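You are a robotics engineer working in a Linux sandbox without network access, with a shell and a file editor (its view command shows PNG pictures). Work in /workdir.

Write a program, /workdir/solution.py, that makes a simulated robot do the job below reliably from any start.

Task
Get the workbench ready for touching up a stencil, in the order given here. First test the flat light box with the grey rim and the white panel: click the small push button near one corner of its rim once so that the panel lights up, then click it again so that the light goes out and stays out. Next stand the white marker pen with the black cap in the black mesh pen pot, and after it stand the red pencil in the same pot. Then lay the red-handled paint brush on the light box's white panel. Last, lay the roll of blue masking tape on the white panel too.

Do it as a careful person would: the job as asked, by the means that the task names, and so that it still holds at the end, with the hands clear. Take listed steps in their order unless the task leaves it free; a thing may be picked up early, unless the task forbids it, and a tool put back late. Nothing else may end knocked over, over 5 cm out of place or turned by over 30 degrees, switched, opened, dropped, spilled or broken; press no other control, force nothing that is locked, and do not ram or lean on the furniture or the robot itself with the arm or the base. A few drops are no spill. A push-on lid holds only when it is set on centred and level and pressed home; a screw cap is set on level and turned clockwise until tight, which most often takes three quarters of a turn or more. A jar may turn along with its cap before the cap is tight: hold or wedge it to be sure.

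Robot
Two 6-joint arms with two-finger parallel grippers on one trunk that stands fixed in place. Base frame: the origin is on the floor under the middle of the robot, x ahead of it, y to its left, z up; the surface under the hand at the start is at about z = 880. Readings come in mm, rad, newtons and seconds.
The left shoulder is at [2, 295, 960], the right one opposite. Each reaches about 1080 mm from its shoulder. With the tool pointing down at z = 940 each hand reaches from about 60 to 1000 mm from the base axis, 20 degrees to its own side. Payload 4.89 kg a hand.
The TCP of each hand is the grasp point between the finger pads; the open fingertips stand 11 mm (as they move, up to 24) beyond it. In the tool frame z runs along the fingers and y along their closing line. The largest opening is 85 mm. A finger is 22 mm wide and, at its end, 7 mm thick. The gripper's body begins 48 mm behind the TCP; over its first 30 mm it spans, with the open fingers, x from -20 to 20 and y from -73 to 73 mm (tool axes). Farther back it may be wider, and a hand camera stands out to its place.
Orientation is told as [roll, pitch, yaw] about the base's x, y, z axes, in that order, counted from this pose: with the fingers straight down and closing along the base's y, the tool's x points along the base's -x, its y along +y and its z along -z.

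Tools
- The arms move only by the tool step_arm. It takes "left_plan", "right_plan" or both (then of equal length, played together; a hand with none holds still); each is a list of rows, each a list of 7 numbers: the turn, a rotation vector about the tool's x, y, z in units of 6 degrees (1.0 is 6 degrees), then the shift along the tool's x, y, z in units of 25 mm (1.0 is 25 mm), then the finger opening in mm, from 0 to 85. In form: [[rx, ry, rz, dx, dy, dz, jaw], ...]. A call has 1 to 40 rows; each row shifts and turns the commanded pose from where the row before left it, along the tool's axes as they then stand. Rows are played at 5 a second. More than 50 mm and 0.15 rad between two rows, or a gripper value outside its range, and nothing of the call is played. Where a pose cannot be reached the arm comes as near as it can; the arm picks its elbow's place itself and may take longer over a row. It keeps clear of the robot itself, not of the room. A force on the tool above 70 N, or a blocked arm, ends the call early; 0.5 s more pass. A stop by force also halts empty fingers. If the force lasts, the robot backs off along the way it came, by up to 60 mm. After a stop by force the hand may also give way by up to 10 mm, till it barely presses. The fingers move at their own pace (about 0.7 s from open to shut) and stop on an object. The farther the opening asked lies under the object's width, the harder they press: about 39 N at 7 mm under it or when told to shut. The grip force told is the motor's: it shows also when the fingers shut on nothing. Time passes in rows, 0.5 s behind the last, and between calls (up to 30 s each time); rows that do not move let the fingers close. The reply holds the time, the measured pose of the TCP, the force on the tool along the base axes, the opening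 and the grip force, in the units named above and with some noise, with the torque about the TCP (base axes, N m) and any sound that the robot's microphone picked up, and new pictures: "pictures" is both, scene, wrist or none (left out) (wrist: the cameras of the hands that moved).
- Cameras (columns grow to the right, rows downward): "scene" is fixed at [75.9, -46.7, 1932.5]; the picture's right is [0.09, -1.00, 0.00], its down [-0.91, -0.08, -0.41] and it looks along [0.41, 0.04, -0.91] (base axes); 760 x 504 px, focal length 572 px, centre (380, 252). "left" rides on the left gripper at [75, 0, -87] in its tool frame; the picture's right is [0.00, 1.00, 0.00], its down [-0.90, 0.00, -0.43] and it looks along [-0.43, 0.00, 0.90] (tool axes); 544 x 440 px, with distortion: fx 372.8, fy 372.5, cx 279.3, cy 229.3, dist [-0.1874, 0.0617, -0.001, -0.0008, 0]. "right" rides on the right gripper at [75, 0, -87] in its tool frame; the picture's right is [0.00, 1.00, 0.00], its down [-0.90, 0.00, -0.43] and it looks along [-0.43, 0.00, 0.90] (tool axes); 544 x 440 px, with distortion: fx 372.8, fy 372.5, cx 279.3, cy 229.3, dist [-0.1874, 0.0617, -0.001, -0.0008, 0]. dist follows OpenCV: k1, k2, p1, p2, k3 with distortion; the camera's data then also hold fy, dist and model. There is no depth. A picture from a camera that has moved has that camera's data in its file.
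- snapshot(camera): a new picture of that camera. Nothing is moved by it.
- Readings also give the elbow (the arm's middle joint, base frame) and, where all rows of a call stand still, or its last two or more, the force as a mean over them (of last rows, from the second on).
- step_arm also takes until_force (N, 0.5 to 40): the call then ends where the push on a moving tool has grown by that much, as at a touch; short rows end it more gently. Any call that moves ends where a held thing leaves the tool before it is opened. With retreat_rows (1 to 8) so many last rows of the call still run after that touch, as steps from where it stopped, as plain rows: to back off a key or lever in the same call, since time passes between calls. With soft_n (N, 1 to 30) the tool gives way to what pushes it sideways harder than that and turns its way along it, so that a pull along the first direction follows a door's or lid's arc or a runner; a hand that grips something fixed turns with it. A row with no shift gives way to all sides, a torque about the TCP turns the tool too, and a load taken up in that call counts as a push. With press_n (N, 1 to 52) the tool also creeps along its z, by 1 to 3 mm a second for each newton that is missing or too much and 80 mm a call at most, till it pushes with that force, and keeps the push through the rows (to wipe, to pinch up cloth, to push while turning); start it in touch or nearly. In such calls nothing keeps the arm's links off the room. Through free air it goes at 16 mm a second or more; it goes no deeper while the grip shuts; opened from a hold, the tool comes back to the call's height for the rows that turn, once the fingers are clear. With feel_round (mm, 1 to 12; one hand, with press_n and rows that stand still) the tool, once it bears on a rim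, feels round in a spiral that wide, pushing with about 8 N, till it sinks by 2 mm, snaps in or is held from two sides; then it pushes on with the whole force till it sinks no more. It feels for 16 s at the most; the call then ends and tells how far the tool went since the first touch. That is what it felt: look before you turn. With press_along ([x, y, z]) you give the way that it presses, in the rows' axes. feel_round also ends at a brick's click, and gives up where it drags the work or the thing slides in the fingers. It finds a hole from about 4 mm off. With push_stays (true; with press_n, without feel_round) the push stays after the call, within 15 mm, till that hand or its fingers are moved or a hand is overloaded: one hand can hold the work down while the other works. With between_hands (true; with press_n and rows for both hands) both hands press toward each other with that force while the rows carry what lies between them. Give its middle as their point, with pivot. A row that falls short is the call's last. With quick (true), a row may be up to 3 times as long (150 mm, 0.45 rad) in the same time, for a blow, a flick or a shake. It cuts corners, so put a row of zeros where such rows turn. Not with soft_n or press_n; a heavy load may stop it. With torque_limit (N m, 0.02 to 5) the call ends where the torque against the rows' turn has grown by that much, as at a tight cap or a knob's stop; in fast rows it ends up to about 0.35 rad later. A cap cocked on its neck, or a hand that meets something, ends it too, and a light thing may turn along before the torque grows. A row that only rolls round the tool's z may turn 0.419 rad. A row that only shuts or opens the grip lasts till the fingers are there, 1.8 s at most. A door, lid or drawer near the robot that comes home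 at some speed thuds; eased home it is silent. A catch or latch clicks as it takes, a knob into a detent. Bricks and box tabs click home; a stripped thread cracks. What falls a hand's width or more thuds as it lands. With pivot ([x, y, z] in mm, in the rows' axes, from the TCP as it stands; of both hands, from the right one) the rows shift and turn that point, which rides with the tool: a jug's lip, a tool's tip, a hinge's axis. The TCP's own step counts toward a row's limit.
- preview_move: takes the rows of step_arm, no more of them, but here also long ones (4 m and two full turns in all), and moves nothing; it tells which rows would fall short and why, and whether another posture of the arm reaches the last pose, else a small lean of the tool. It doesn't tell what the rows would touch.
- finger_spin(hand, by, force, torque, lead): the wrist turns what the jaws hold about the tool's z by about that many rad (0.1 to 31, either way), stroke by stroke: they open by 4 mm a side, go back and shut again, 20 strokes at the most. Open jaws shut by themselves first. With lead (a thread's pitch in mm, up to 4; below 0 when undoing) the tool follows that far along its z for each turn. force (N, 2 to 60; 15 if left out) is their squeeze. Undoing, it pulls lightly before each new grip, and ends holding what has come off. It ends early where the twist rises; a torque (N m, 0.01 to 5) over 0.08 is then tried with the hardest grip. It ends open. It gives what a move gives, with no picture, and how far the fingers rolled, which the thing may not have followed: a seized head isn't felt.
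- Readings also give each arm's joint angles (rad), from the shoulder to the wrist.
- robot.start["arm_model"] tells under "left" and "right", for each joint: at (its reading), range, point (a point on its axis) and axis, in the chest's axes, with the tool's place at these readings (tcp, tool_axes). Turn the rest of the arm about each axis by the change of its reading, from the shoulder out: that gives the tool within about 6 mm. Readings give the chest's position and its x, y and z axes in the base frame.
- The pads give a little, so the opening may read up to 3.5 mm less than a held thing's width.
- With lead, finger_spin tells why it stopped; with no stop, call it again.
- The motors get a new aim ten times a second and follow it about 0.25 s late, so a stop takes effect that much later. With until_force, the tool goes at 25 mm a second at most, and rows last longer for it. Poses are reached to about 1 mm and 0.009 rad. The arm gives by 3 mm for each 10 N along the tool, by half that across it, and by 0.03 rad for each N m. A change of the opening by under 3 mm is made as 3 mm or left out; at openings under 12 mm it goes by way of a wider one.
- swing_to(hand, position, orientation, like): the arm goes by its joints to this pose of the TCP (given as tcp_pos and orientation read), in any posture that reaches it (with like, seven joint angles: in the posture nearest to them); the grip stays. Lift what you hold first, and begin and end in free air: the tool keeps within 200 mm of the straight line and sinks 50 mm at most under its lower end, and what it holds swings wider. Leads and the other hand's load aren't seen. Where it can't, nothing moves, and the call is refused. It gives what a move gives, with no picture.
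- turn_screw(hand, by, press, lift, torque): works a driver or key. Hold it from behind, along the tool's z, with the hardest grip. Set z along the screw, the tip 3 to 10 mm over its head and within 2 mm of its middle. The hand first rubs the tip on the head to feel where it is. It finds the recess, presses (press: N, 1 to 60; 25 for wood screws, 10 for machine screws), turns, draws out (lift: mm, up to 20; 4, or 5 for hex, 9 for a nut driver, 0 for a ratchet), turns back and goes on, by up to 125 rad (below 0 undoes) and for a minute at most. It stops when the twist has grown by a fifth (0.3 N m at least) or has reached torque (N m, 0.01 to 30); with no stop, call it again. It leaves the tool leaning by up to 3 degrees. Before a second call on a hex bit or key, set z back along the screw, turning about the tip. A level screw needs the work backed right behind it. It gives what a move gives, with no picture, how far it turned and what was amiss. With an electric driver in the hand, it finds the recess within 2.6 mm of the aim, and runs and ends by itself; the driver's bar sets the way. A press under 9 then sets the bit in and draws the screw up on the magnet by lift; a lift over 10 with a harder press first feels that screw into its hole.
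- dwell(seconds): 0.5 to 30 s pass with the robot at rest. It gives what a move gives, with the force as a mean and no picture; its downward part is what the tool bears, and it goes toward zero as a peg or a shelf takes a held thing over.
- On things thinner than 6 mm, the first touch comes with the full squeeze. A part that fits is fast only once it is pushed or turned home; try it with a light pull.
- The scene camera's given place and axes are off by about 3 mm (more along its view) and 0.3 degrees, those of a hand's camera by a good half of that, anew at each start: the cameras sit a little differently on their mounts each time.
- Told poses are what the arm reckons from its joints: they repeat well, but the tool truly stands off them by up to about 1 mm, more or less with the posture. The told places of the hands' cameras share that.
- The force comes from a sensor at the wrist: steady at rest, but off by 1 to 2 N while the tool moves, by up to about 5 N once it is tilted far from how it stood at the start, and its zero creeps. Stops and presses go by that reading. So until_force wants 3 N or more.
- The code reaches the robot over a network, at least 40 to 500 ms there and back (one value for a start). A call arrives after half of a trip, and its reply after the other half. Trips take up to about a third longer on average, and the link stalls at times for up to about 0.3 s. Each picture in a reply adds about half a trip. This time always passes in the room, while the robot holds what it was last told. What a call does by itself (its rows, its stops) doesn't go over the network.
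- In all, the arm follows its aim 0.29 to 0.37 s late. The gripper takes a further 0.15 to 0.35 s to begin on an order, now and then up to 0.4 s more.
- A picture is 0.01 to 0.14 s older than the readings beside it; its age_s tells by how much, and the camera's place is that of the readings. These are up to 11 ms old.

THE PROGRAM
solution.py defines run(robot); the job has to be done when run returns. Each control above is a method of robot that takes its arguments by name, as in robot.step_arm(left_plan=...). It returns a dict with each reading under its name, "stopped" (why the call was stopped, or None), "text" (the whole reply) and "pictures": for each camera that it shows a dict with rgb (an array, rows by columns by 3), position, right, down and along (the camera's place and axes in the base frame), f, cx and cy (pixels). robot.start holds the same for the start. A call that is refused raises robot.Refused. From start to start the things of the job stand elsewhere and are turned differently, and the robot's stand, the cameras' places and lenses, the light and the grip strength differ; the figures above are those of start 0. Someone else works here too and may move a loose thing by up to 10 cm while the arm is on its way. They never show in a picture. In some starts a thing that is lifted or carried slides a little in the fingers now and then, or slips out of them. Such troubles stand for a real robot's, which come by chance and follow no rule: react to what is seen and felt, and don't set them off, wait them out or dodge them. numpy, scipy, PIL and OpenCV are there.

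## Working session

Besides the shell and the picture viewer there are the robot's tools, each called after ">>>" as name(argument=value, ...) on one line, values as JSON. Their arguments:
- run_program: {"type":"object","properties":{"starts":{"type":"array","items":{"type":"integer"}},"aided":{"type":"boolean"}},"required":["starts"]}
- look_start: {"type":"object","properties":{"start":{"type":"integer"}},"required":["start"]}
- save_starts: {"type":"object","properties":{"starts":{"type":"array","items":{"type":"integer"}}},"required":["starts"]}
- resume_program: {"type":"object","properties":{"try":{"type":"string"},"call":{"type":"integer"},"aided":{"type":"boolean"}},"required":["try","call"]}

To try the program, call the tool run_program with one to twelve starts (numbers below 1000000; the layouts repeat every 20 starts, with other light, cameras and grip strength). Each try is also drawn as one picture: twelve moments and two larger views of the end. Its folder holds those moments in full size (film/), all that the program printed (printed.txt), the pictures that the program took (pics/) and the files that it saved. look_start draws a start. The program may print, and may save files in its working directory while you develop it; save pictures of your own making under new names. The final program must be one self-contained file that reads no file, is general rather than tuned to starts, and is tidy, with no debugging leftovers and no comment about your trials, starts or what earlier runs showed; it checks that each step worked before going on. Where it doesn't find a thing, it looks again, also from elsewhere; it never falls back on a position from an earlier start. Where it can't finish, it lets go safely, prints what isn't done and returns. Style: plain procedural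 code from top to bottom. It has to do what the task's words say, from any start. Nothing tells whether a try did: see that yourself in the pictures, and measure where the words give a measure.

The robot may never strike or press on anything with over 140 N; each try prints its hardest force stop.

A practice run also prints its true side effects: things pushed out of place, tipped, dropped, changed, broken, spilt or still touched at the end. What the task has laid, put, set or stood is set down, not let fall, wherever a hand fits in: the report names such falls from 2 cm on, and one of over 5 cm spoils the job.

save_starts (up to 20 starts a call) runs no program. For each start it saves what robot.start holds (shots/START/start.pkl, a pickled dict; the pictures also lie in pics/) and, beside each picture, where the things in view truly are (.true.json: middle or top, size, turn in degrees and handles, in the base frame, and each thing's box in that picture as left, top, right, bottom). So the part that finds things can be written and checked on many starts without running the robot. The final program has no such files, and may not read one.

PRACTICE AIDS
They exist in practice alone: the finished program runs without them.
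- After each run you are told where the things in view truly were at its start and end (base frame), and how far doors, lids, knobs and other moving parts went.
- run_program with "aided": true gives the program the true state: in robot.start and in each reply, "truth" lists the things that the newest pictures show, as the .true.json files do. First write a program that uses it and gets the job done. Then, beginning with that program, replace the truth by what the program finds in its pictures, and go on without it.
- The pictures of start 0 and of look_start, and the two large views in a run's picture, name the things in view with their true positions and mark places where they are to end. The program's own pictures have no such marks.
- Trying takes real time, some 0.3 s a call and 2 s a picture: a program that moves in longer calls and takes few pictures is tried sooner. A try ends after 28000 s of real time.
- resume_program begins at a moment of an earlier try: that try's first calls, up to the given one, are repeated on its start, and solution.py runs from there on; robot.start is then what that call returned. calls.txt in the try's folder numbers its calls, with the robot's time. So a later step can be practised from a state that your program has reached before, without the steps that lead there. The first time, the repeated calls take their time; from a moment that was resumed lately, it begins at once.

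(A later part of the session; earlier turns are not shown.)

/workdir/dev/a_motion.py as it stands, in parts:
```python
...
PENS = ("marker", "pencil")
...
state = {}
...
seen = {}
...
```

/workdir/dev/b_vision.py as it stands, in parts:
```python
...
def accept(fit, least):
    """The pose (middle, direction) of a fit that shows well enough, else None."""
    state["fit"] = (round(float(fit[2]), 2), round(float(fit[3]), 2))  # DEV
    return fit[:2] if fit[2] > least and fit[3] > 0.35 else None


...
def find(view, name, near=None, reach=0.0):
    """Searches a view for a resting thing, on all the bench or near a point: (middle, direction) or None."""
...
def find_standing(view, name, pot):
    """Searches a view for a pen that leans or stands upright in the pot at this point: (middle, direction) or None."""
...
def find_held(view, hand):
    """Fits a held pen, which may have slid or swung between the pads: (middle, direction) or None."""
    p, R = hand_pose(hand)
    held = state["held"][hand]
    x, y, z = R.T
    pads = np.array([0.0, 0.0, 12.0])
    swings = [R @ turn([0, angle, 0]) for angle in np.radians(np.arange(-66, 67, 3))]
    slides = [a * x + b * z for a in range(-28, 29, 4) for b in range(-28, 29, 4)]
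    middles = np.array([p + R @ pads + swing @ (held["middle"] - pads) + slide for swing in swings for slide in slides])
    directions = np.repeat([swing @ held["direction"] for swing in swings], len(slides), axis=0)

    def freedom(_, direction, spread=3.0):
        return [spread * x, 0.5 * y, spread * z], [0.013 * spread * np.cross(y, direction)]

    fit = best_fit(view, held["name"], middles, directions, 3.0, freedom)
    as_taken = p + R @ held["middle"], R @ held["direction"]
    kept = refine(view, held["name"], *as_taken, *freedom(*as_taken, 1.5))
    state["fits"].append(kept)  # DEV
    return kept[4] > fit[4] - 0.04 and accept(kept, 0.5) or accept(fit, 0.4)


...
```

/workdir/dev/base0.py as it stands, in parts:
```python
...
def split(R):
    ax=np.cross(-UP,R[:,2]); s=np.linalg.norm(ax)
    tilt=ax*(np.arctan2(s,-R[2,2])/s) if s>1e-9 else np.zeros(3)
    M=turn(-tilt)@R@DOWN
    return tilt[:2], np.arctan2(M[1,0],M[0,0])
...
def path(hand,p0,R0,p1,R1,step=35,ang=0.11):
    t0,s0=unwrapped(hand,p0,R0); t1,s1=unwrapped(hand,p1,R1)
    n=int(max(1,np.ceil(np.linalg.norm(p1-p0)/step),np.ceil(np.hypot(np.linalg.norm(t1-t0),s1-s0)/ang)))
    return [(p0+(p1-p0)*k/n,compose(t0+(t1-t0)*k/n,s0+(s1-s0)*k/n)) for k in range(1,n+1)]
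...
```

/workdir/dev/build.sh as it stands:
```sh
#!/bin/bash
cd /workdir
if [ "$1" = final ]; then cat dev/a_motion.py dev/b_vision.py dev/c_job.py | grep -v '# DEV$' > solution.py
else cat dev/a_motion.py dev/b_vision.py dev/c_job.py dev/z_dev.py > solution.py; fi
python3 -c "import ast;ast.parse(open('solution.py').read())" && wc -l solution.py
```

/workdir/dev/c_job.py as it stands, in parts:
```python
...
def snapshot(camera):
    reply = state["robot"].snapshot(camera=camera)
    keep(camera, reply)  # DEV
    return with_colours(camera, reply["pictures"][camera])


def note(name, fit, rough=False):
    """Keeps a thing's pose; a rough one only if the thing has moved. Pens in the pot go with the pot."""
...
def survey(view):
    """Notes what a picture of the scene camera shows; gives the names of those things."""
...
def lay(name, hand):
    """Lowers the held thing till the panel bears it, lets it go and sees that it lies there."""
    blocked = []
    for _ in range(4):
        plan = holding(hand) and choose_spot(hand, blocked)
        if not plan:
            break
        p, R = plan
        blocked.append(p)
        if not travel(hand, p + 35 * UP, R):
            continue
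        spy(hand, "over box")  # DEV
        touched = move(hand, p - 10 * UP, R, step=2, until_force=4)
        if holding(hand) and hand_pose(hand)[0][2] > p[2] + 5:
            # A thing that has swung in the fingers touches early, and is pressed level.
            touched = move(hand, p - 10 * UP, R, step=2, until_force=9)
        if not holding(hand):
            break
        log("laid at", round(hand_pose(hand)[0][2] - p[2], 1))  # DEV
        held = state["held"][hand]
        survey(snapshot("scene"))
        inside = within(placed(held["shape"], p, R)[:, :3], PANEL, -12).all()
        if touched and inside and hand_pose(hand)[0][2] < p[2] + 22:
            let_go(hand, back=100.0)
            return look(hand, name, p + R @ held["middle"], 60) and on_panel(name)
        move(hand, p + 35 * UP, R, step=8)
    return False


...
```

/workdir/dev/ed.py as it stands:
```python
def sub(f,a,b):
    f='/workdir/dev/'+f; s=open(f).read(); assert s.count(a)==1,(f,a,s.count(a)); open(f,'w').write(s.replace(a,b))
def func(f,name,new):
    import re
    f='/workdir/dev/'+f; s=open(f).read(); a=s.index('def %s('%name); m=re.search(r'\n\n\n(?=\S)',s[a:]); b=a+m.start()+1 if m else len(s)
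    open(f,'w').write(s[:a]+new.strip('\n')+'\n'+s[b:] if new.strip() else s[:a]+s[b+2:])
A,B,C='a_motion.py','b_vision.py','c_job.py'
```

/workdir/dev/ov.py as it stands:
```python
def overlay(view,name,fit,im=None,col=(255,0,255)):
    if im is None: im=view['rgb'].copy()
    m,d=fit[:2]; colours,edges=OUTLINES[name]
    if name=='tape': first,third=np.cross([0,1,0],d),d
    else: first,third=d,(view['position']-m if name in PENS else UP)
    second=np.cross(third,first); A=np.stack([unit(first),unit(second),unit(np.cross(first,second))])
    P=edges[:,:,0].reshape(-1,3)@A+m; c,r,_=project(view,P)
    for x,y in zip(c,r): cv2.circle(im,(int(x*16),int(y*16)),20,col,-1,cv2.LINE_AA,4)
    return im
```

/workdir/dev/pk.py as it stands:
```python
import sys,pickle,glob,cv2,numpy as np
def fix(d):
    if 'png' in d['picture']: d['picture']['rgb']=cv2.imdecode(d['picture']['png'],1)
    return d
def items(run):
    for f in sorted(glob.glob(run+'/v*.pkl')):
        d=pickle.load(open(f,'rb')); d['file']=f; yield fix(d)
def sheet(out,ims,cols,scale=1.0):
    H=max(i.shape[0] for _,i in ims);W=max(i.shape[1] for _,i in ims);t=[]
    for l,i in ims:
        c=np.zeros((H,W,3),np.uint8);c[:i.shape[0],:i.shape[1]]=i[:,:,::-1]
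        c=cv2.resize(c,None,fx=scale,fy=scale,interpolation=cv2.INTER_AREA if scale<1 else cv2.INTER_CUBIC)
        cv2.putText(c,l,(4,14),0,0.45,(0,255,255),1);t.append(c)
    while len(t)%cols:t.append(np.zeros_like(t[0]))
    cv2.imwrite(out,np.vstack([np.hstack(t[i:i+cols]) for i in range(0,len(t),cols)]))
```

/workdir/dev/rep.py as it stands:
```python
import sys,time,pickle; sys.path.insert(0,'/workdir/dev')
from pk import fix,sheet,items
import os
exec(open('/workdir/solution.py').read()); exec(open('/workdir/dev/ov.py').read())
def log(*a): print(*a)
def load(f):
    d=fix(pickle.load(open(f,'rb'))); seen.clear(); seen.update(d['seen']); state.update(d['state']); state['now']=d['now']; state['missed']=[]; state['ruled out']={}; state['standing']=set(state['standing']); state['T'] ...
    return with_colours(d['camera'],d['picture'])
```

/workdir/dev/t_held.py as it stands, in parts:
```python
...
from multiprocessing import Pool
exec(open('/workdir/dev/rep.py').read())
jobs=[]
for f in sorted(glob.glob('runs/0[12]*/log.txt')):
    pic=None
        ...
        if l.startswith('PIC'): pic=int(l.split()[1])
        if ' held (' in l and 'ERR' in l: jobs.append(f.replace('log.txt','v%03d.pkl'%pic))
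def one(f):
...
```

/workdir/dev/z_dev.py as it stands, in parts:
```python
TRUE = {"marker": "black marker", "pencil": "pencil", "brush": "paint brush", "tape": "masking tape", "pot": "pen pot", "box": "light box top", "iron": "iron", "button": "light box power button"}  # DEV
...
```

```bash
cd /workdir; python3 - <<'E'
import sys; sys.path.insert(0,'/workdir/dev')
from ed import *
sub(B,"return kept[4] > fit[4] - 0.04 and accept(kept, 0.5) or accept(fit, 0.4)","return kept[4] > fit[4] - 0.1 and accept(kept, 0.4) or accept(fit, 0.4)")
sub(C,'''        survey(snapshot("scene"))
        inside''','''        box = find(snapshot("scene"), "box")
        if box:
            note("box", box, rough=True)
        inside''')
E
dev/build.sh; cat > dev/t_empty.py <<'E'
import glob,pickle,re
from multiprocessing import Pool
exec(open('/workdir/dev/rep.py').read())
jobs=[]
for f in sorted(glob.glob('runs/0[12]*/log.txt')):
    step=None; first={}
    for l in open(f):
        if l.startswith('STEP'): step=l.split()[1]
        if l.startswith('PIC') and 'scene' in l and step in('marker','pencil') and step not in first:
            first[step]=1; jobs.append((f.replace('log.txt','v%03d.pkl'%int(l.split()[1])),step))
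def one(j):
    f,step=j
    view=load(f)
    if 'pot' not in seen: return None
    pot=find(view,'pot',seen['pot'][0],130)
    if not pot: return None
    out=[]
    for name in PENS:
        fit=find_standing(view,name,pot[0]); q=max(state['fits'],key=lambda q:q[4]); t=state['T'].get(TRUE[name])
        out.append((q[2],q[4],np.linalg.norm(q[0]-np.array(t['centre'])) if t else -1))
    return f,step,out
with Pool(2) as p: R=[r for r in p.map(one,jobs) if r]
pickle.dump(R,open('/tmp/empty.pkl','wb'))
print('marker, empty pot', sorted([(round(float(r[2][0][0]),2),r[0][5:-9]) for r in R if r[1]=='marker'])[-12:], sum(r[1]=='marker' for r in R))
print('pencil, not in pot', sorted([(round(float(r[2][1][0]),2),r[0][5:-9]) for r in R])[-5:])
print('marker in pot', sorted([(round(float(r[2][0][0]),2),round(r[2][0][2]),r[0][5:-9]) for r in R if r[1]=='pencil'])[:16])
E
time python3 dev/t_empty.py
```

```text
1404 solution.py
marker, empty pot [(0.0, '028_start133'), (-0.0, '028_start138'), (0.01, '013_start29'), (0.01, '022_start111'), (0.02, '012_start15'), (0.02, '012_start16'), (0.03, '023_start116'), (0.03, '028_start139'), (0.04, '016_start63'), (0.06, '016_start65'), (0.09, '023_start122'), (0.28, '014_start59')] 77
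pencil, not in pot [(0.04, '028_start134'), (0.06, '028_start138'), (0.7, '017_start61'), (0.82, '019_start68'), (0.84, '015_start59')]
marker in pot [(0.24, 9, '013_start38'), (0.26, -1, '020_start103'), (0.26, 4, '022_start112'), (0.29, 8, '028_start132'), (0.29, 12, '028_start130'), (0.32, 19, '023_start123'), (0.39, 4, '023_start122'), (0.41, 6, '016_start65'), (0.41, 10, '023_start116'), (0.43, 6, '028_start137'), (0.47, 3, '023_start118'), (0.47, 8, '016_start69'), (0.49, 4, '012_start15'), (0.49, 5, '014_start56'), (0.5, 6, '016_start63'), (0.52, 5, '012_start19')]
real	1m17.413s
user	2m30.458s
sys	0m1.650s
```

```bash
cd /workdir; dev/build.sh final; awk 'length>120' solution.py; grep -n -i -E "# DEV|truth|open\(|pickle|[^.]log\(|trial" solution.py; python3 - <<'E'
import ast,re,builtins
src=open('/workdir/solution.py').read(); t=ast.parse(src)
top=set()
for n in t.body:
    if isinstance(n,ast.FunctionDef): top.add(n.name)
    elif isinstance(n,ast.Assign):
        top|={x.id for tg in n.targets for x in ast.walk(tg) if isinstance(x,ast.Name)}
    elif isinstance(n,(ast.Import,ast.ImportFrom)): top|={(a.asname or a.name) for a in n.names}
loads={x.id for x in ast.walk(t) if isinstance(x,ast.Name) and isinstance(x.ctx,ast.Load)}
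stores={x.id for x in ast.walk(t) if isinstance(x,ast.Name) and isinstance(x.ctx,ast.Store)}|{a.arg for x in ast.walk(t) if isinstance(x,ast.arguments) for a in x.args+[y for y in (x.vararg,x.kwarg) if y]}|{x.name for x in ast.walk(t) if isinstance(x,(ast.FunctionDef,ast.ExceptHandler))}
print('unused',top-loads,'undefined',loads-top-stores-set(dir(builtins)))
for f in t.body:
    if isinstance(f,ast.FunctionDef):
        s={x.id for x in ast.walk(f) if isinstance(x,ast.Name) and isinstance(x.ctx,ast.Store)}|{a.arg for a in f.args.args}
        l={x.id for x in ast.walk(f) if isinstance(x,ast.Name) and isinstance(x.ctx,ast.Load)}
        if s-l-{'_'}: print(f.name,'unused locals',s-l-{'_'})
print('triple blanks',len(re.findall(r'\n\n\n\n',src)), repr(src[-90:]))
E
cp solution.py dev/final_v3.py
```

```text
1334 solution.py
unused {'run'} undefined set()
triple blanks 0 '  print("Not done: " + "; ".join(todo.values()) + "." if todo else "All steps are done.")\n'
```

>>> run_program(starts=[310,311,312,313,314,315,316,317,318,319], aided=false)

```text
start 310: the program ran to its end; ended at 292 s after 113 calls; force stops 0; side effects: none; picture: runs/029_start310/film.png
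truly, at the start (base frame, mm): light box power button middle [720.0, 5.0, 902.0], slid to -0.0 (shut 0.0, open 2.0); black marker middle [348.0, -45.0, 888.0], turned 90.0 degrees; pen pot middle [233.0, 38.0, 929.0], turned -94.0 degrees; pencil middle [363.0, -240.0, 884.0], turned -104.0 degrees; paint brush middle [226.0, -193.0, 888.0], turned 82.0 degrees; light box top top [571.0, -160.0, 902.0], turned 90.0 degrees; masking tape middle [224.0, 158.0, 906.0], turned 73.0 degrees; iron heat dial middle [490.0, 185.0, 967.0], turned to 0.0 degrees (shut 0.0, open 270.0); light box middle [580.0, -160.0, 891.0], turned 90.0 degrees; iron middle [505.0, 185.0, 964.0], turned 180.0 degrees; marker cap middle [398.0, -45.0, 888.0], turned 90.0 degrees; funnel middle [675.0, 160.0, 1492.0], turned -90.0 degrees; measuring jug middle [675.0, -30.0, 1502.0], turned -90.0 degrees; ceramic iron rest middle [505.0, 185.0, 884.0], turned 90.0 degrees; iron cord middle [520.0, 245.0, 901.0]; spare black shirt panel middle [479.0, -585.0, 880.0], its own corners [[743.0, -786.0, 880.0], [748.0, -388.0, 880.0], [214.0, -413.0, 880.0], [214.0, -750.0, 880.0]], 100% lying open
truly, at the end (base frame, mm): light box power button middle [720.0, 5.0, 902.0], slid to -0.0 (shut 0.0, open 2.0); black marker middle [248.0, 36.0, 945.0], turned 7.0 degrees; pen pot middle [233.0, 39.0, 929.0], turned -93.0 degrees; pencil middle [249.0, 47.0, 956.0], turned 180.0 degrees; paint brush middle [525.0, -209.0, 910.0], turned 90.0 degrees; light box top top [571.0, -160.0, 902.0], turned 90.0 degrees; masking tape middle [617.0, -61.0, 914.0], turned 45.0 degrees; iron heat dial middle [494.0, 186.0, 967.0], turned to 0.0 degrees (shut 0.0, open 270.0); mixing cup middle [295.0,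 400.0, 928.0], turned 90.0 degrees; heat gun middle [556.0, 456.0, 911.0], turned 90.0 degrees; iron cord middle [522.0, 243.0, 901.0]; iron middle [509.0, 186.0, 964.0], turned 179.0 degrees; ceramic iron rest middle [505.0, 185.0, 884.0], turned 90.0 degrees; steel plate for the heat gun middle [552.0, 470.0, 881.0], turned 90.0 degrees; stirring stick middle [220.0, 400.0, 882.0], turned 90.0 degrees; light box middle [580.0, -160.0, 891.0], turned 90.0 degrees
truly, parts that move: light box power button slides from 0 (shut) to 2 (open) mm: -0 at the start, -0 to 1.5 on the way, -0 at the end; iron heat dial turns from 0 (shut) to 270 (open) degrees: 0 at the start, 0 to 0 on the way, 0 at the end; heat gun switch slides from 0 (shut) to 12 (open) mm: -0 at the start, -0 to -0 on the way, -0 at the end; kitchen scale tare button slides from 0 (shut) to 2 (open) mm: -0 at the start, -0 to -0 on the way, -0 at the end
All steps are done.

start 311: the program ran to its end; ended at 346 s after 129 calls; force stops 0; side effects: none; picture: runs/029_start311/film.png
truly, at the start (base frame, mm): light box power button middle [820.0, 105.0, 902.0], slid to -0.0 (shut 0.0, open 2.0); black marker middle [448.0, 55.0, 888.0], turned 90.0 degrees; pen pot middle [430.0, 160.0, 929.0], turned 90.0 degrees; pencil middle [422.0, -52.0, 884.0], turned -75.0 degrees; paint brush middle [316.0, 2.0, 888.0], turned -102.0 degrees; light box top top [671.0, -60.0, 902.0], turned 90.0 degrees; masking tape middle [324.0, 258.0, 906.0], turned 73.0 degrees; iron heat dial middle [590.0, 285.0, 967.0], turned to 0.0 degrees (shut 0.0, open 270.0); marker cap middle [498.0, 55.0, 888.0], turned 90.0 degrees
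truly, at the end (base frame, mm): light box power button middle [820.0, 105.0, 902.0], slid to -0.0 (shut 0.0, open 2.0); black marker middle [444.0, 167.0, 945.0], turned 32.0 degrees; pen pot middle [430.0, 160.0, 929.0], turned 90.0 degrees; pencil middle [445.0, 155.0, 956.0], turned -6.0 degrees; paint brush middle [623.0, -103.0, 910.0], turned -89.0 degrees; light box top top [671.0, -60.0, 902.0], turned 90.0 degrees; masking tape middle [718.0, 38.0, 914.0], turned 76.0 degrees; marker cap middle [460.0, 170.0, 993.0], turned 32.0 degrees; iron heat dial middle [591.0, 286.0, 967.0], turned to 0.0 degrees (shut 0.0, open 270.0); mixing cup middle [395.0, 500.0, 928.0], turned 90.0 degrees; iron middle [606.0, 286.0, 964.0], turned 179.0 degrees; iron cord middle [624.0, 331.0, 909.0]; stirring stick middle [320.0, 500.0, 882.0], turned 90.0 degrees; ceramic iron rest middle [605.0, 285.0, 884.0], turned 90.0 degrees; spare black shirt panel middle [579.0, -485.0, 880.0], its own corners [[843.0, -686.0, 880.0], [848.0, -288.0, 880.0], [314.0, -313.0, 880.0], [314.0, -650.0, 880.0]], 100% lying open; heat gun switch middle [659.0, 494.0, 932.0], slid to -0.0 (shut 0.0, open 12.0)
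truly, parts that move: light box power button slides from 0 (shut) to 2 (open) mm: -0 at the start, -0 to 2 on the way, -0 at the end; iron heat dial turns from 0 (shut) to 270 (open) degrees: 0 at the start, 0 to 0 on the way, 0 at the end; heat gun switch slides from 0 (shut) to 12 (open) mm: -0 at the start, -0 to -0 on the way, -0 at the end; kitchen scale tare button slides from 0 (shut) to 2 (open) mm: -0 at the start, -0 to -0 on the way, -0 at the end
All steps are done.

start 312: the program ran to its end; ended at 287 s after 111 calls; force stops 0; side effects: none; picture: runs/029_start312/film.png
truly, at the start (base frame, mm): light box power button middle [820.0, 55.0, 902.0], slid to -0.0 (shut 0.0, open 2.0); black marker middle [448.0, 5.0, 888.0], turned 90.0 degrees; pen pot middle [367.0, 81.0, 929.0], turned -176.0 degrees; pencil middle [437.0, -181.0, 884.0], turned -77.0 degrees; paint brush middle [361.0, -145.0, 888.0], turned 90.0 degrees; light box top top [671.0, -110.0, 902.0], turned 90.0 degrees; masking tape middle [324.0, 208.0, 906.0], turned 73.0 degrees; iron heat dial middle [590.0, 235.0, 967.0], turned to 0.0 degrees (shut 0.0, open 270.0); iron middle [605.0, 235.0, 964.0], turned 180.0 degrees; marker cap middle [498.0, 5.0, 888.0], turned 90.0 degrees; light box middle [680.0, -110.0, 891.0], turned 90.0 degrees; ceramic iron rest middle [605.0, 235.0, 884.0], turned 90.0 degrees; iron cord middle [620.0, 295.0, 901.0]; mixing cup middle [395.0, 450.0, 928.0], turned 90.0 degrees
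truly, at the end (base frame, mm): light box power button middle [820.0, 55.0, 902.0], slid to -0.0 (shut 0.0, open 2.0); black marker middle [383.0, 79.0, 945.0], turned 28.0 degrees; pen pot middle [367.0, 81.0, 929.0], turned -176.0 degrees; pencil middle [353.0, 94.0, 956.0], turned -5.0 degrees; paint brush middle [621.0, -155.0, 910.0], turned 90.0 degrees; light box top top [671.0, -110.0, 902.0], turned 90.0 degrees; masking tape middle [720.0, -10.0, 914.0], turned 72.0 degrees; mixing cup middle [395.0, 450.0, 928.0], turned 90.0 degrees; iron heat dial middle [590.0, 235.0, 967.0], turned to 0.0 degrees (shut 0.0, open 270.0); stirring stick middle [320.0, 450.0, 882.0], turned 90.0 degrees; iron middle [605.0, 235.0, 964.0], turned 180.0 degrees; marker cap middle [399.0, 79.0, 993.0], turned 28.0 degrees; iron cord middle [613.0, 291.0, 902.0]; heat gun middle [656.0, 506.0, 911.0], turned 90.0 degrees; heat gun switch middle [659.0, 444.0, 932.0], slid to -0.0 (shut 0.0, open 12.0); ceramic iron rest middle [605.0, 235.0, 884.0], turned 90.0 degrees
truly, parts that move: light box power button slides from 0 (shut) to 2 (open) mm: -0 at the start, -0 to 1.1 on the way, -0 at the end; iron heat dial turns from 0 (shut) to 270 (open) degrees: 0 at the start, 0 to 0 on the way, 0 at the end; heat gun switch slides from 0 (shut) to 12 (open) mm: -0 at the start, -0 to -0 on the way, -0 at the end; kitchen scale tare button slides from 0 (shut) to 2 (open) mm: -0 at the start, -0 to -0 on the way, -0 at the end
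All steps are done.

start 313: the program ran to its end; ended at 298 s after 110 calls; force stops 0; side effects: none; picture: runs/029_start313/film.png
truly, at the start (base frame, mm): light box power button middle [820.0, 5.0, 902.0], slid to -0.0 (shut 0.0, open 2.0); black marker middle [448.0, -45.0, 888.0], turned 90.0 degrees; pen pot middle [430.0, 60.0, 929.0], turned 90.0 degrees; pencil middle [398.0, -351.0, 884.0], turned -176.0 degrees; paint brush middle [340.0, -100.0, 888.0], turned 90.0 degrees; light box top top [671.0, -160.0, 902.0], turned 90.0 degrees; masking tape middle [324.0, 158.0, 906.0], turned 73.0 degrees; iron heat dial middle [590.0, 185.0, 967.0], turned to 0.0 degrees (shut 0.0, open 270.0); iron middle [605.0, 185.0, 964.0], turned 180.0 degrees; marker cap middle [498.0, -45.0, 888.0], turned 90.0 degrees; ceramic iron rest middle [605.0, 185.0, 884.0], turned 90.0 degrees; mixing cup middle [395.0, 400.0, 928.0], turned 90.0 degrees
truly, at the end (base frame, mm): light box power button middle [820.0, 5.0, 902.0], slid to -0.0 (shut 0.0, open 2.0); black marker middle [446.0, 58.0, 945.0], turned 24.0 degrees; pen pot middle [430.0, 60.0, 929.0], turned 90.0 degrees; pencil middle [445.0, 71.0, 956.0], turned -180.0 degrees; paint brush middle [624.0, -205.0, 910.0], turned 90.0 degrees; light box top top [671.0, -160.0, 902.0], turned 90.0 degrees; masking tape middle [721.0, -60.0, 914.0], turned 74.0 degrees; mixing cup middle [395.0, 400.0, 928.0], turned 90.0 degrees; stirring stick middle [320.0, 400.0, 882.0], turned 90.0 degrees; iron heat dial middle [590.0, 185.0, 967.0], turned to 0.0 degrees (shut 0.0, open 270.0); heat gun middle [656.0, 456.0, 911.0], turned 90.0 degrees; iron cord middle [603.0, 235.0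, 907.0]; heat gun switch middle [659.0, 394.0, 932.0], slid to -0.0 (shut 0.0, open 12.0); iron middle [605.0, 185.0, 964.0], turned 180.0 degrees; marker cap middle [463.0, 60.0, 993.0], turned 24.0 degrees; kitchen scale middle [425.0, 580.0, 889.0], turned -90.0 degrees
truly, parts that move: light box power button slides from 0 (shut) to 2 (open) mm: -0 at the start, -0 to 1.2 on the way, -0 at the end; iron heat dial turns from 0 (shut) to 270 (open) degrees: 0 at the start, 0 to 0 on the way, 0 at the end; heat gun switch slides from 0 (shut) to 12 (open) mm: -0 at the start, -0 to -0 on the way, -0 at the end
All steps are done.

start 314: the program ran to its end; ended at 278 s after 112 calls; force stops 0; side effects: none; picture: runs/029_start314/film.png
truly, at the start (base frame, mm): light box power button middle [720.0, 5.0, 902.0], slid to -0.0 (shut 0.0, open 2.0); black marker middle [348.0, -45.0, 888.0], turned 90.0 degrees; pen pot middle [330.0, 60.0, 929.0], turned 90.0 degrees; pencil middle [346.0, -189.0, 884.0], turned 105.0 degrees; paint brush middle [243.0, -216.0, 888.0], turned 110.0 degrees; light box top top [571.0, -160.0, 902.0], turned 90.0 degrees; masking tape middle [224.0, 158.0, 906.0], turned 73.0 degrees; iron heat dial middle [490.0, 185.0, 967.0], turned to 0.0 degrees (shut 0.0, open 270.0); iron middle [505.0, 185.0, 964.0], turned 180.0 degrees; light box middle [580.0, -160.0, 891.0], turned 90.0 degrees; iron cord middle [520.0, 245.0, 901.0]; ceramic iron rest middle [505.0, 185.0, 884.0], turned 90.0 degrees; iron plug middle [788.0, 160.0, 1060.0], turned -90.0 degrees; heat gun switch middle [559.0, 394.0, 932.0], slid to -0.0 (shut 0.0, open 12.0); marker cap middle [398.0, -45.0, 888.0], turned 90.0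 degrees; mixing cup middle [295.0, 400.0, 928.0], turned 90.0 degrees
truly, at the end (base frame, mm): light box power button middle [720.0, 5.0, 902.0], slid to -0.0 (shut 0.0, open 2.0); black marker middle [346.0, 58.0, 945.0], turned 9.0 degrees; pen pot middle [330.0, 60.0, 929.0], turned 90.0 degrees; pencil middle [343.0, 70.0, 955.0], turned -160.0 degrees; paint brush middle [528.0, -207.0, 910.0], turned 90.0 degrees; light box top top [571.0, -160.0, 902.0], turned 90.0 degrees; masking tape middle [622.0, -62.0, 914.0], turned 74.0 degrees; iron heat dial middle [491.0, 186.0, 967.0], turned to 0.0 degrees (shut 0.0, open 270.0); mixing cup middle [295.0, 400.0, 928.0], turned 90.0 degrees; heat gun middle [556.0, 456.0, 911.0], turned 90.0 degrees; iron cord middle [521.0, 238.0, 906.0]; iron middle [506.0, 186.0, 964.0], turned 180.0 degrees; ceramic iron rest middle [505.0, 185.0, 884.0], turned 90.0 degrees; steel plate for the heat gun middle [552.0, 470.0, 881.0], turned 90.0 degrees; marker cap middle [363.0, 61.0, 993.0], turned 9.0 degrees; stirring stick middle [220.0, 400.0, 882.0], turned 90.0 degrees
truly, parts that move: light box power button slides from 0 (shut) to 2 (open) mm: -0 at the start, -0 to 1.6 on the way, -0 at the end; iron heat dial turns from 0 (shut) to 270 (open) degrees: 0 at the start, 0 to 0 on the way, 0 at the end; heat gun switch slides from 0 (shut) to 12 (open) mm: -0 at the start, -0 to -0 on the way, -0 at the end; kitchen scale tare button slides from 0 (shut) to 2 (open) mm: -0 at the start, -0 to -0 on the way, -0 at the end
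All steps are done.

start 315: the program ran to its end; ended at 295 s after 112 calls; force stops 0; side effects: none; picture: runs/029_start315/film.png
truly, at the start (base frame, mm): light box power button middle [720.0, 105.0, 902.0], slid to -0.0 (shut 0.0, open 2.0); black marker middle [348.0, 55.0, 888.0], turned 90.0 degrees; pen pot middle [334.0, 133.0, 929.0], turned 108.0 degrees; pencil middle [304.0, -219.0, 884.0], turned 162.0 degrees; paint brush middle [240.0, 0.0, 888.0], turned 90.0 degrees; light box top top [571.0, -60.0, 902.0], turned 90.0 degrees; masking tape middle [223.0, 263.0, 906.0], turned 72.0 degrees; iron heat dial middle [490.0, 285.0, 967.0], turned to 0.0 degrees (shut 0.0, open 270.0); iron middle [505.0, 285.0, 964.0], turned 180.0 degrees; iron cord middle [521.0, 347.0, 901.0]; funnel middle [675.0, 260.0, 1492.0], turned -90.0 degrees; ceramic iron rest middle [505.0, 285.0, 884.0], turned 90.0 degrees; iron plug middle [788.0, 260.0, 1060.0], turned -90.0 degrees; heat gun switch middle [559.0, 494.0, 932.0], slid to -0.0 (shut 0.0, open 12.0); heat gun middle [556.0, 556.0, 911.0], turned 90.0 degrees; marker cap middle [398.0, 55.0, 888.0], turned 90.0 degrees
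truly, at the end (base frame, mm): light box power button middle [720.0, 105.0, 902.0], slid to -0.0 (shut 0.0, open 2.0); black marker middle [349.0, 129.0, 945.0], turned 12.0 degrees; pen pot middle [334.0, 133.0, 929.0], turned 108.0 degrees; pencil middle [362.0, 143.0, 967.0], turned 157.0 degrees; paint brush middle [522.0, -103.0, 910.0], turned 90.0 degrees; light box top top [571.0, -60.0, 902.0], turned 90.0 degrees; masking tape middle [620.0, 38.0, 914.0], turned 71.0 degrees; iron heat dial middle [491.0, 286.0, 967.0], turned to 0.0 degrees (shut 0.0, open 270.0); iron middle [506.0, 286.0, 964.0], turned 179.0 degrees; iron cord middle [506.0, 331.0, 908.0]; marker cap middle [367.0, 126.0, 992.0], turned 12.0 degrees; ceramic iron rest middle [505.0, 285.0, 884.0], turned 90.0 degrees; mixing cup middle [295.0, 500.0, 928.0], turned 90.0 degrees; spare black shirt panel middle [479.0, -485.0, 880.0], its own corners [[743.0, -686.0, 880.0], [748.0, -288.0, 880.0], [214.0, -313.0, 880.0], [214.0, -650.0, 880.0]], 100% lying open; heat gun middle [556.0, 556.0, 911.0], turned 90.0 degrees; stirring stick middle [220.0, 500.0, 882.0], turned 90.0 degrees
truly, parts that move: light box power button slides from 0 (shut) to 2 (open) mm: -0 at the start, -0 to 2 on the way, -0 at the end; iron heat dial turns from 0 (shut) to 270 (open) degrees: 0 at the start, 0 to 0 on the way, 0 at the end; heat gun switch slides from 0 (shut) to 12 (open) mm: -0 at the start, -0 to -0 on the way, -0 at the end
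All steps are done.

start 316: the program ran to its end; ended at 288 s after 110 calls; force stops 0; side effects: none; picture: runs/029_start316/film.png
truly, at the start (base frame, mm): light box power button middle [720.0, 5.0, 902.0], slid to -0.0 (shut 0.0, open 2.0); black marker middle [348.0, -45.0, 888.0], turned 90.0 degrees; pen pot middle [330.0, 60.0, 929.0], turned 90.0 degrees; pencil middle [364.0, -216.0, 884.0], turned 84.0 degrees; paint brush middle [240.0, -100.0, 888.0], turned 90.0 degrees; light box top top [571.0, -160.0, 902.0], turned 90.0 degrees; masking tape middle [224.0, 158.0, 906.0], turned 73.0 degrees; iron heat dial middle [490.0, 185.0, 967.0], turned to 0.0 degrees (shut 0.0, open 270.0); funnel middle [675.0, 160.0, 1492.0], turned -90.0 degrees; iron middle [505.0, 185.0, 964.0], turned 180.0 degrees; iron cord middle [520.0, 245.0, 901.0]; ceramic iron rest middle [505.0, 185.0, 884.0], turned 90.0 degrees; iron plug middle [788.0, 160.0, 1060.0], turned -90.0 degrees; measuring jug middle [675.0, -30.0, 1502.0], turned -90.0 degrees; heat gun switch middle [559.0, 394.0, 932.0], slid to -0.0 (shut 0.0, open 12.0); marker cap middle [398.0, -45.0, 888.0], turned 90.0 degrees
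truly, at the end (base frame, mm): light box power button middle [720.0, 5.0, 902.0], slid to -0.0 (shut 0.0, open 2.0); black marker middle [344.0, 65.0, 945.0], turned 23.0 degrees; pen pot middle [330.0, 60.0, 929.0], turned 90.0 degrees; pencil middle [344.0, 52.0, 956.0], turned 176.0 degrees; paint brush middle [526.0, -205.0, 910.0], turned 91.0 degrees; light box top top [571.0, -160.0, 902.0], turned 90.0 degrees; masking tape middle [621.0, -61.0, 914.0], turned 75.0 degrees; iron heat dial middle [491.0, 186.0, 967.0], turned to 0.0 degrees (shut 0.0, open 270.0); heat gun switch middle [559.0, 394.0, 932.0], slid to -0.0 (shut 0.0, open 12.0); heat gun middle [556.0, 456.0, 911.0], turned 90.0 degrees; iron cord middle [524.0, 244.0, 901.0]; iron middle [505.0, 186.0, 964.0], turned 180.0 degrees; ceramic iron rest middle [505.0, 185.0, 884.0], turned 90.0 degrees; steel plate for the heat gun middle [552.0, 470.0, 881.0], turned 90.0 degrees; marker cap middle [361.0, 69.0, 993.0], turned 23.0 degrees; stirring stick middle [220.0, 400.0, 882.0], turned 90.0 degrees
truly, parts that move: light box power button slides from 0 (shut) to 2 (open) mm: -0 at the start, -0 to 2 on the way, -0 at the end; iron heat dial turns from 0 (shut) to 270 (open) degrees: 0 at the start, 0 to 0 on the way, 0 at the end; heat gun switch slides from 0 (shut) to 12 (open) mm: -0 at the start, -0 to -0 on the way, -0 at the end
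All steps are done.

start 317: the program ran to its end; ended at 331 s after 122 calls; force stops 0; side effects: none; picture: runs/029_start317/film.png
truly, at the start (base frame, mm): light box power button middle [770.0, 105.0, 902.0], slid to -0.0 (shut 0.0, open 2.0); black marker middle [398.0, 55.0, 888.0], turned 90.0 degrees; pen pot middle [380.0, 160.0, 929.0], turned 90.0 degrees; pencil middle [349.0, -95.0, 884.0], turned 85.0 degrees; paint brush middle [290.0, 0.0, 888.0], turned 90.0 degrees; light box top top [621.0, -60.0, 902.0], turned 90.0 degrees; masking tape middle [274.0, 258.0, 906.0], turned 73.0 degrees; iron heat dial middle [540.0, 285.0, 967.0], turned to 0.0 degrees (shut 0.0, open 270.0); iron middle [555.0, 285.0, 964.0], turned 180.0 degrees; iron cord middle [570.0, 345.0, 901.0]; ceramic iron rest middle [555.0, 285.0, 884.0], turned 90.0 degrees; iron plug middle [838.0, 260.0, 1060.0], turned -90.0 degrees; heat gun switch middle [609.0, 494.0, 932.0], slid to -0.0 (shut 0.0, open 12.0); marker cap middle [448.0, 55.0, 888.0], turned 90.0 degrees; mixing cup middle [345.0, 500.0, 928.0], turned 90.0 degrees; heat gun middle [606.0, 556.0, 911.0], turned 90.0 degrees
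truly, at the end (base frame, mm): light box power button middle [770.0, 105.0, 902.0], slid to -0.0 (shut 0.0, open 2.0); black marker middle [394.0, 167.0, 945.0], turned 24.0 degrees; pen pot middle [380.0, 160.0, 929.0], turned 90.0 degrees; pencil middle [399.0, 156.0, 956.0], turned -155.0 degrees; paint brush middle [572.0, -105.0, 910.0], turned 91.0 degrees; light box top top [621.0, -60.0, 902.0], turned 90.0 degrees; masking tape middle [669.0, 40.0, 914.0], turned 74.0 degrees; iron heat dial middle [543.0, 288.0, 967.0], turned to 0.0 degrees (shut 0.0, open 270.0); marker cap middle [410.0, 174.0, 993.0], turned 24.0 degrees; iron middle [558.0, 288.0, 964.0], turned 179.0 degrees; iron cord middle [552.0, 330.0, 908.0]; mixing cup middle [345.0, 500.0, 928.0], turned 90.0 degrees; ceramic iron rest middle [555.0, 285.0, 884.0], turned 90.0 degrees; spare black shirt panel middle [529.0, -485.0, 880.0], its own corners [[793.0, -686.0, 880.0], [798.0, -288.0, 880.0], [264.0, -313.0, 880.0], [264.0, -650.0, 880.0]], 100% lying open; heat gun middle [606.0, 556.0, 911.0], turned 90.0 degrees; stirring stick middle [270.0, 500.0, 882.0], turned 90.0 degrees
truly, parts that move: light box power button slides from 0 (shut) to 2 (open) mm: -0 at the start, -0 to 1.5 on the way, -0 at the end; iron heat dial turns from 0 (shut) to 270 (open) degrees: 0 at the start, 0 to 0 on the way, 0 at the end; heat gun switch slides from 0 (shut) to 12 (open) mm: -0 at the start, -0 to -0 on the way, -0 at the end; kitchen scale tare button slides from 0 (shut) to 2 (open) mm: -0 at the start, -0 to -0 on the way, -0 at the end
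All steps are done.

start 318: the program ran to its end; ended at 402 s after 124 calls; force stops 0; side effects: none; picture: runs/029_start318/film.png
truly, at the start (base frame, mm): light box power button middle [720.0, 55.0, 902.0], slid to -0.0 (shut 0.0, open 2.0); black marker middle [348.0, 5.0, 888.0], turned 90.0 degrees; pen pot middle [291.0, 72.0, 929.0], turned -87.0 degrees; pencil middle [358.0, -144.0, 884.0], turned 89.0 degrees; paint brush middle [233.0, -220.0, 888.0], turned -89.0 degrees; light box top top [571.0, -110.0, 902.0], turned 90.0 degrees; masking tape middle [224.0, 208.0, 906.0], turned 73.0 degrees; light box middle [580.0, -110.0, 891.0], turned 90.0 degrees; iron heat dial middle [490.0, 235.0, 967.0], turned to 0.0 degrees (shut 0.0, open 270.0); funnel middle [675.0, 210.0, 1492.0], turned -90.0 degrees; iron middle [505.0, 235.0, 964.0], turned 180.0 degrees; marker cap middle [398.0, 5.0, 888.0], turned 90.0 degrees; spare black shirt panel middle [479.0, -535.0, 880.0], its own corners [[743.0, -736.0, 880.0], [748.0, -338.0, 880.0], [214.0, -363.0, 880.0], [214.0, -700.0, 880.0]], 100% lying open; ceramic iron rest middle [505.0, 235.0, 884.0], turned 90.0 degrees; iron cord middle [520.0, 295.0, 901.0]
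truly, at the end (base frame, mm): light box power button middle [720.0, 55.0, 902.0], slid to -0.0 (shut 0.0, open 2.0); black marker middle [307.0, 74.0, 945.0], turned 10.0 degrees; pen pot middle [291.0, 72.0, 929.0], turned -87.0 degrees; pencil middle [415.0, -60.0, 884.0], turned 90.0 degrees; paint brush middle [233.0, -220.0, 888.0], turned -89.0 degrees; light box top top [571.0, -110.0, 902.0], turned 90.0 degrees; masking tape middle [224.0, 208.0, 906.0], turned 73.0 degrees; iron heat dial middle [490.0, 235.0, 967.0], turned to 0.0 degrees (shut 0.0, open 270.0); iron middle [505.0, 235.0, 964.0], turned 180.0 degrees; iron cord middle [520.0, 295.0, 901.0]; mixing cup middle [295.0, 450.0, 928.0], turned 90.0 degrees; heat gun middle [556.0, 506.0, 911.0], turned 90.0 degrees; ceramic iron rest middle [505.0, 235.0, 884.0], turned 90.0 degrees; marker cap middle [324.0, 74.0, 993.0], turned 10.0 degrees; spare black shirt panel middle [479.0, -535.0, 880.0], its own corners [[743.0, -736.0, 880.0], [748.0, -338.0, 880.0], [214.0, -363.0, 880.0], [214.0, -700.0, 880.0]], 100% lying open; steel plate for the heat gun middle [552.0, 520.0, 881.0], turned 90.0 degrees
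truly, parts that move: light box power button slides from 0 (shut) to 2 (open) mm: -0 at the start, -0 to 2 on the way, -0 at the end; iron heat dial turns from 0 (shut) to 270 (open) degrees: 0 at the start, 0 to 0 on the way, 0 at the end; heat gun switch slides from 0 (shut) to 12 (open) mm: -0 at the start, -0 to -0 on the way, -0 at the end
Not done: stand the pencil in the pot; lay the brush on the panel; lay the tape on the panel.

start 319: the program ran to its end; ended at 317 s after 122 calls; force stops 0; side effects: none; picture: runs/029_start319/film.png
truly, at the start (base frame, mm): light box power button middle [820.0, 55.0, 902.0], slid to -0.0 (shut 0.0, open 2.0); black marker middle [448.0, 5.0, 888.0], turned 90.0 degrees; pen pot middle [439.0, 89.0, 929.0], turned -82.0 degrees; pencil middle [416.0, -110.0, 884.0], turned 101.0 degrees; paint brush middle [315.0, -11.0, 888.0], turned -80.0 degrees; light box top top [671.0, -110.0, 902.0], turned 90.0 degrees; masking tape middle [324.0, 208.0, 906.0], turned 73.0 degrees; iron heat dial middle [590.0, 235.0, 967.0], turned to 0.0 degrees (shut 0.0, open 270.0); light box middle [680.0, -110.0, 891.0], turned 90.0 degrees; marker cap middle [498.0, 5.0, 888.0], turned 90.0 degrees; iron middle [605.0, 235.0, 964.0], turned 180.0 degrees; mixing cup middle [395.0, 450.0, 928.0], turned 90.0 degrees; iron cord middle [620.0, 295.0, 901.0]; ceramic iron rest middle [605.0, 235.0, 884.0], turned 90.0 degrees
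truly, at the end (base frame, mm): light box power button middle [820.0, 55.0, 902.0], slid to -0.0 (shut 0.0, open 2.0); black marker middle [454.0, 93.0, 945.0], turned 27.0 degrees; pen pot middle [439.0, 89.0, 929.0], turned -82.0 degrees; pencil middle [449.0, 103.0, 955.0], turned -149.0 degrees; paint brush middle [623.0, -155.0, 910.0], turned -91.0 degrees; light box top top [671.0, -110.0, 902.0], turned 90.0 degrees; masking tape middle [718.0, -13.0, 914.0], turned 75.0 degrees; mixing cup middle [395.0, 450.0, 928.0], turned 90.0 degrees; iron heat dial middle [592.0, 236.0, 967.0], turned to 0.0 degrees (shut 0.0, open 270.0); marker cap middle [471.0, 96.0, 993.0], turned 27.0 degrees; stirring stick middle [320.0, 450.0, 882.0], turned 90.0 degrees; iron middle [607.0, 236.0, 964.0], turned 179.0 degrees; iron cord middle [620.0, 287.0, 906.0]; heat gun middle [656.0, 506.0, 911.0], turned 90.0 degrees; ceramic iron rest middle [605.0, 235.0, 884.0], turned 90.0 degrees; spare black shirt panel middle [579.0, -535.0, 880.0], its own corners [[843.0, -736.0, 880.0], [848.0, -338.0, 880.0], [314.0, -363.0, 880.0], [314.0, -700.0, 880.0]], 100% lying open
truly, parts that move: light box power button slides from 0 (shut) to 2 (open) mm: -0 at the start, -0 to 2 on the way, -0 at the end; iron heat dial turns from 0 (shut) to 270 (open) degrees: 0 at the start, 0 to 0 on the way, 0 at the end; kitchen scale tare button slides from 0 (shut) to 2 (open) mm: -0 at the start, -0 to -0 on the way, -0 at the end
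All steps are done.
```

```bash
cd /workdir; ls runs/029_start318/pics | grep png | tr '\n' ' '; python3 - <<'E'
from PIL import Image, ImageDraw
import glob,os
f=sorted(glob.glob('runs/029_start318/pics/*.png'))
f=[x for x in f if int(os.path.basename(x)[:3])>50][:20]
W=Image.new('RGB',(5*320,4*240))
for i,n in enumerate(f):
    W.paste(Image.open(n).convert('RGB').resize((320,240)),((i%5)*320,(i//5)*240)); ImageDraw.Draw(W).text(((i%5)*320+3,(i//5)*240+3),os.path.basename(n),fill='yellow')
W.save('/tmp/m.png')
E
```

```text
000_left.png 000_right.png 000_scene.png 004_scene.png 005_scene.png 008_left.png 014_left.png 021_left.png 025_scene.png 028_right.png 030_right.png 036_right.png 045_left.png 052_left.png 059_scene.png 060_scene.png 063_right.png 068_right.png 070_right.png 078_scene.png 082_right.png 089_scene.png 092_right.png 100_scene.png 103_right.png 111_scene.png 114_right.png 122_scene.png 124_right.png 130_scene.png 132_right.png 138_scene.png 140_right.png 147_scene.png 149_right.png 
```

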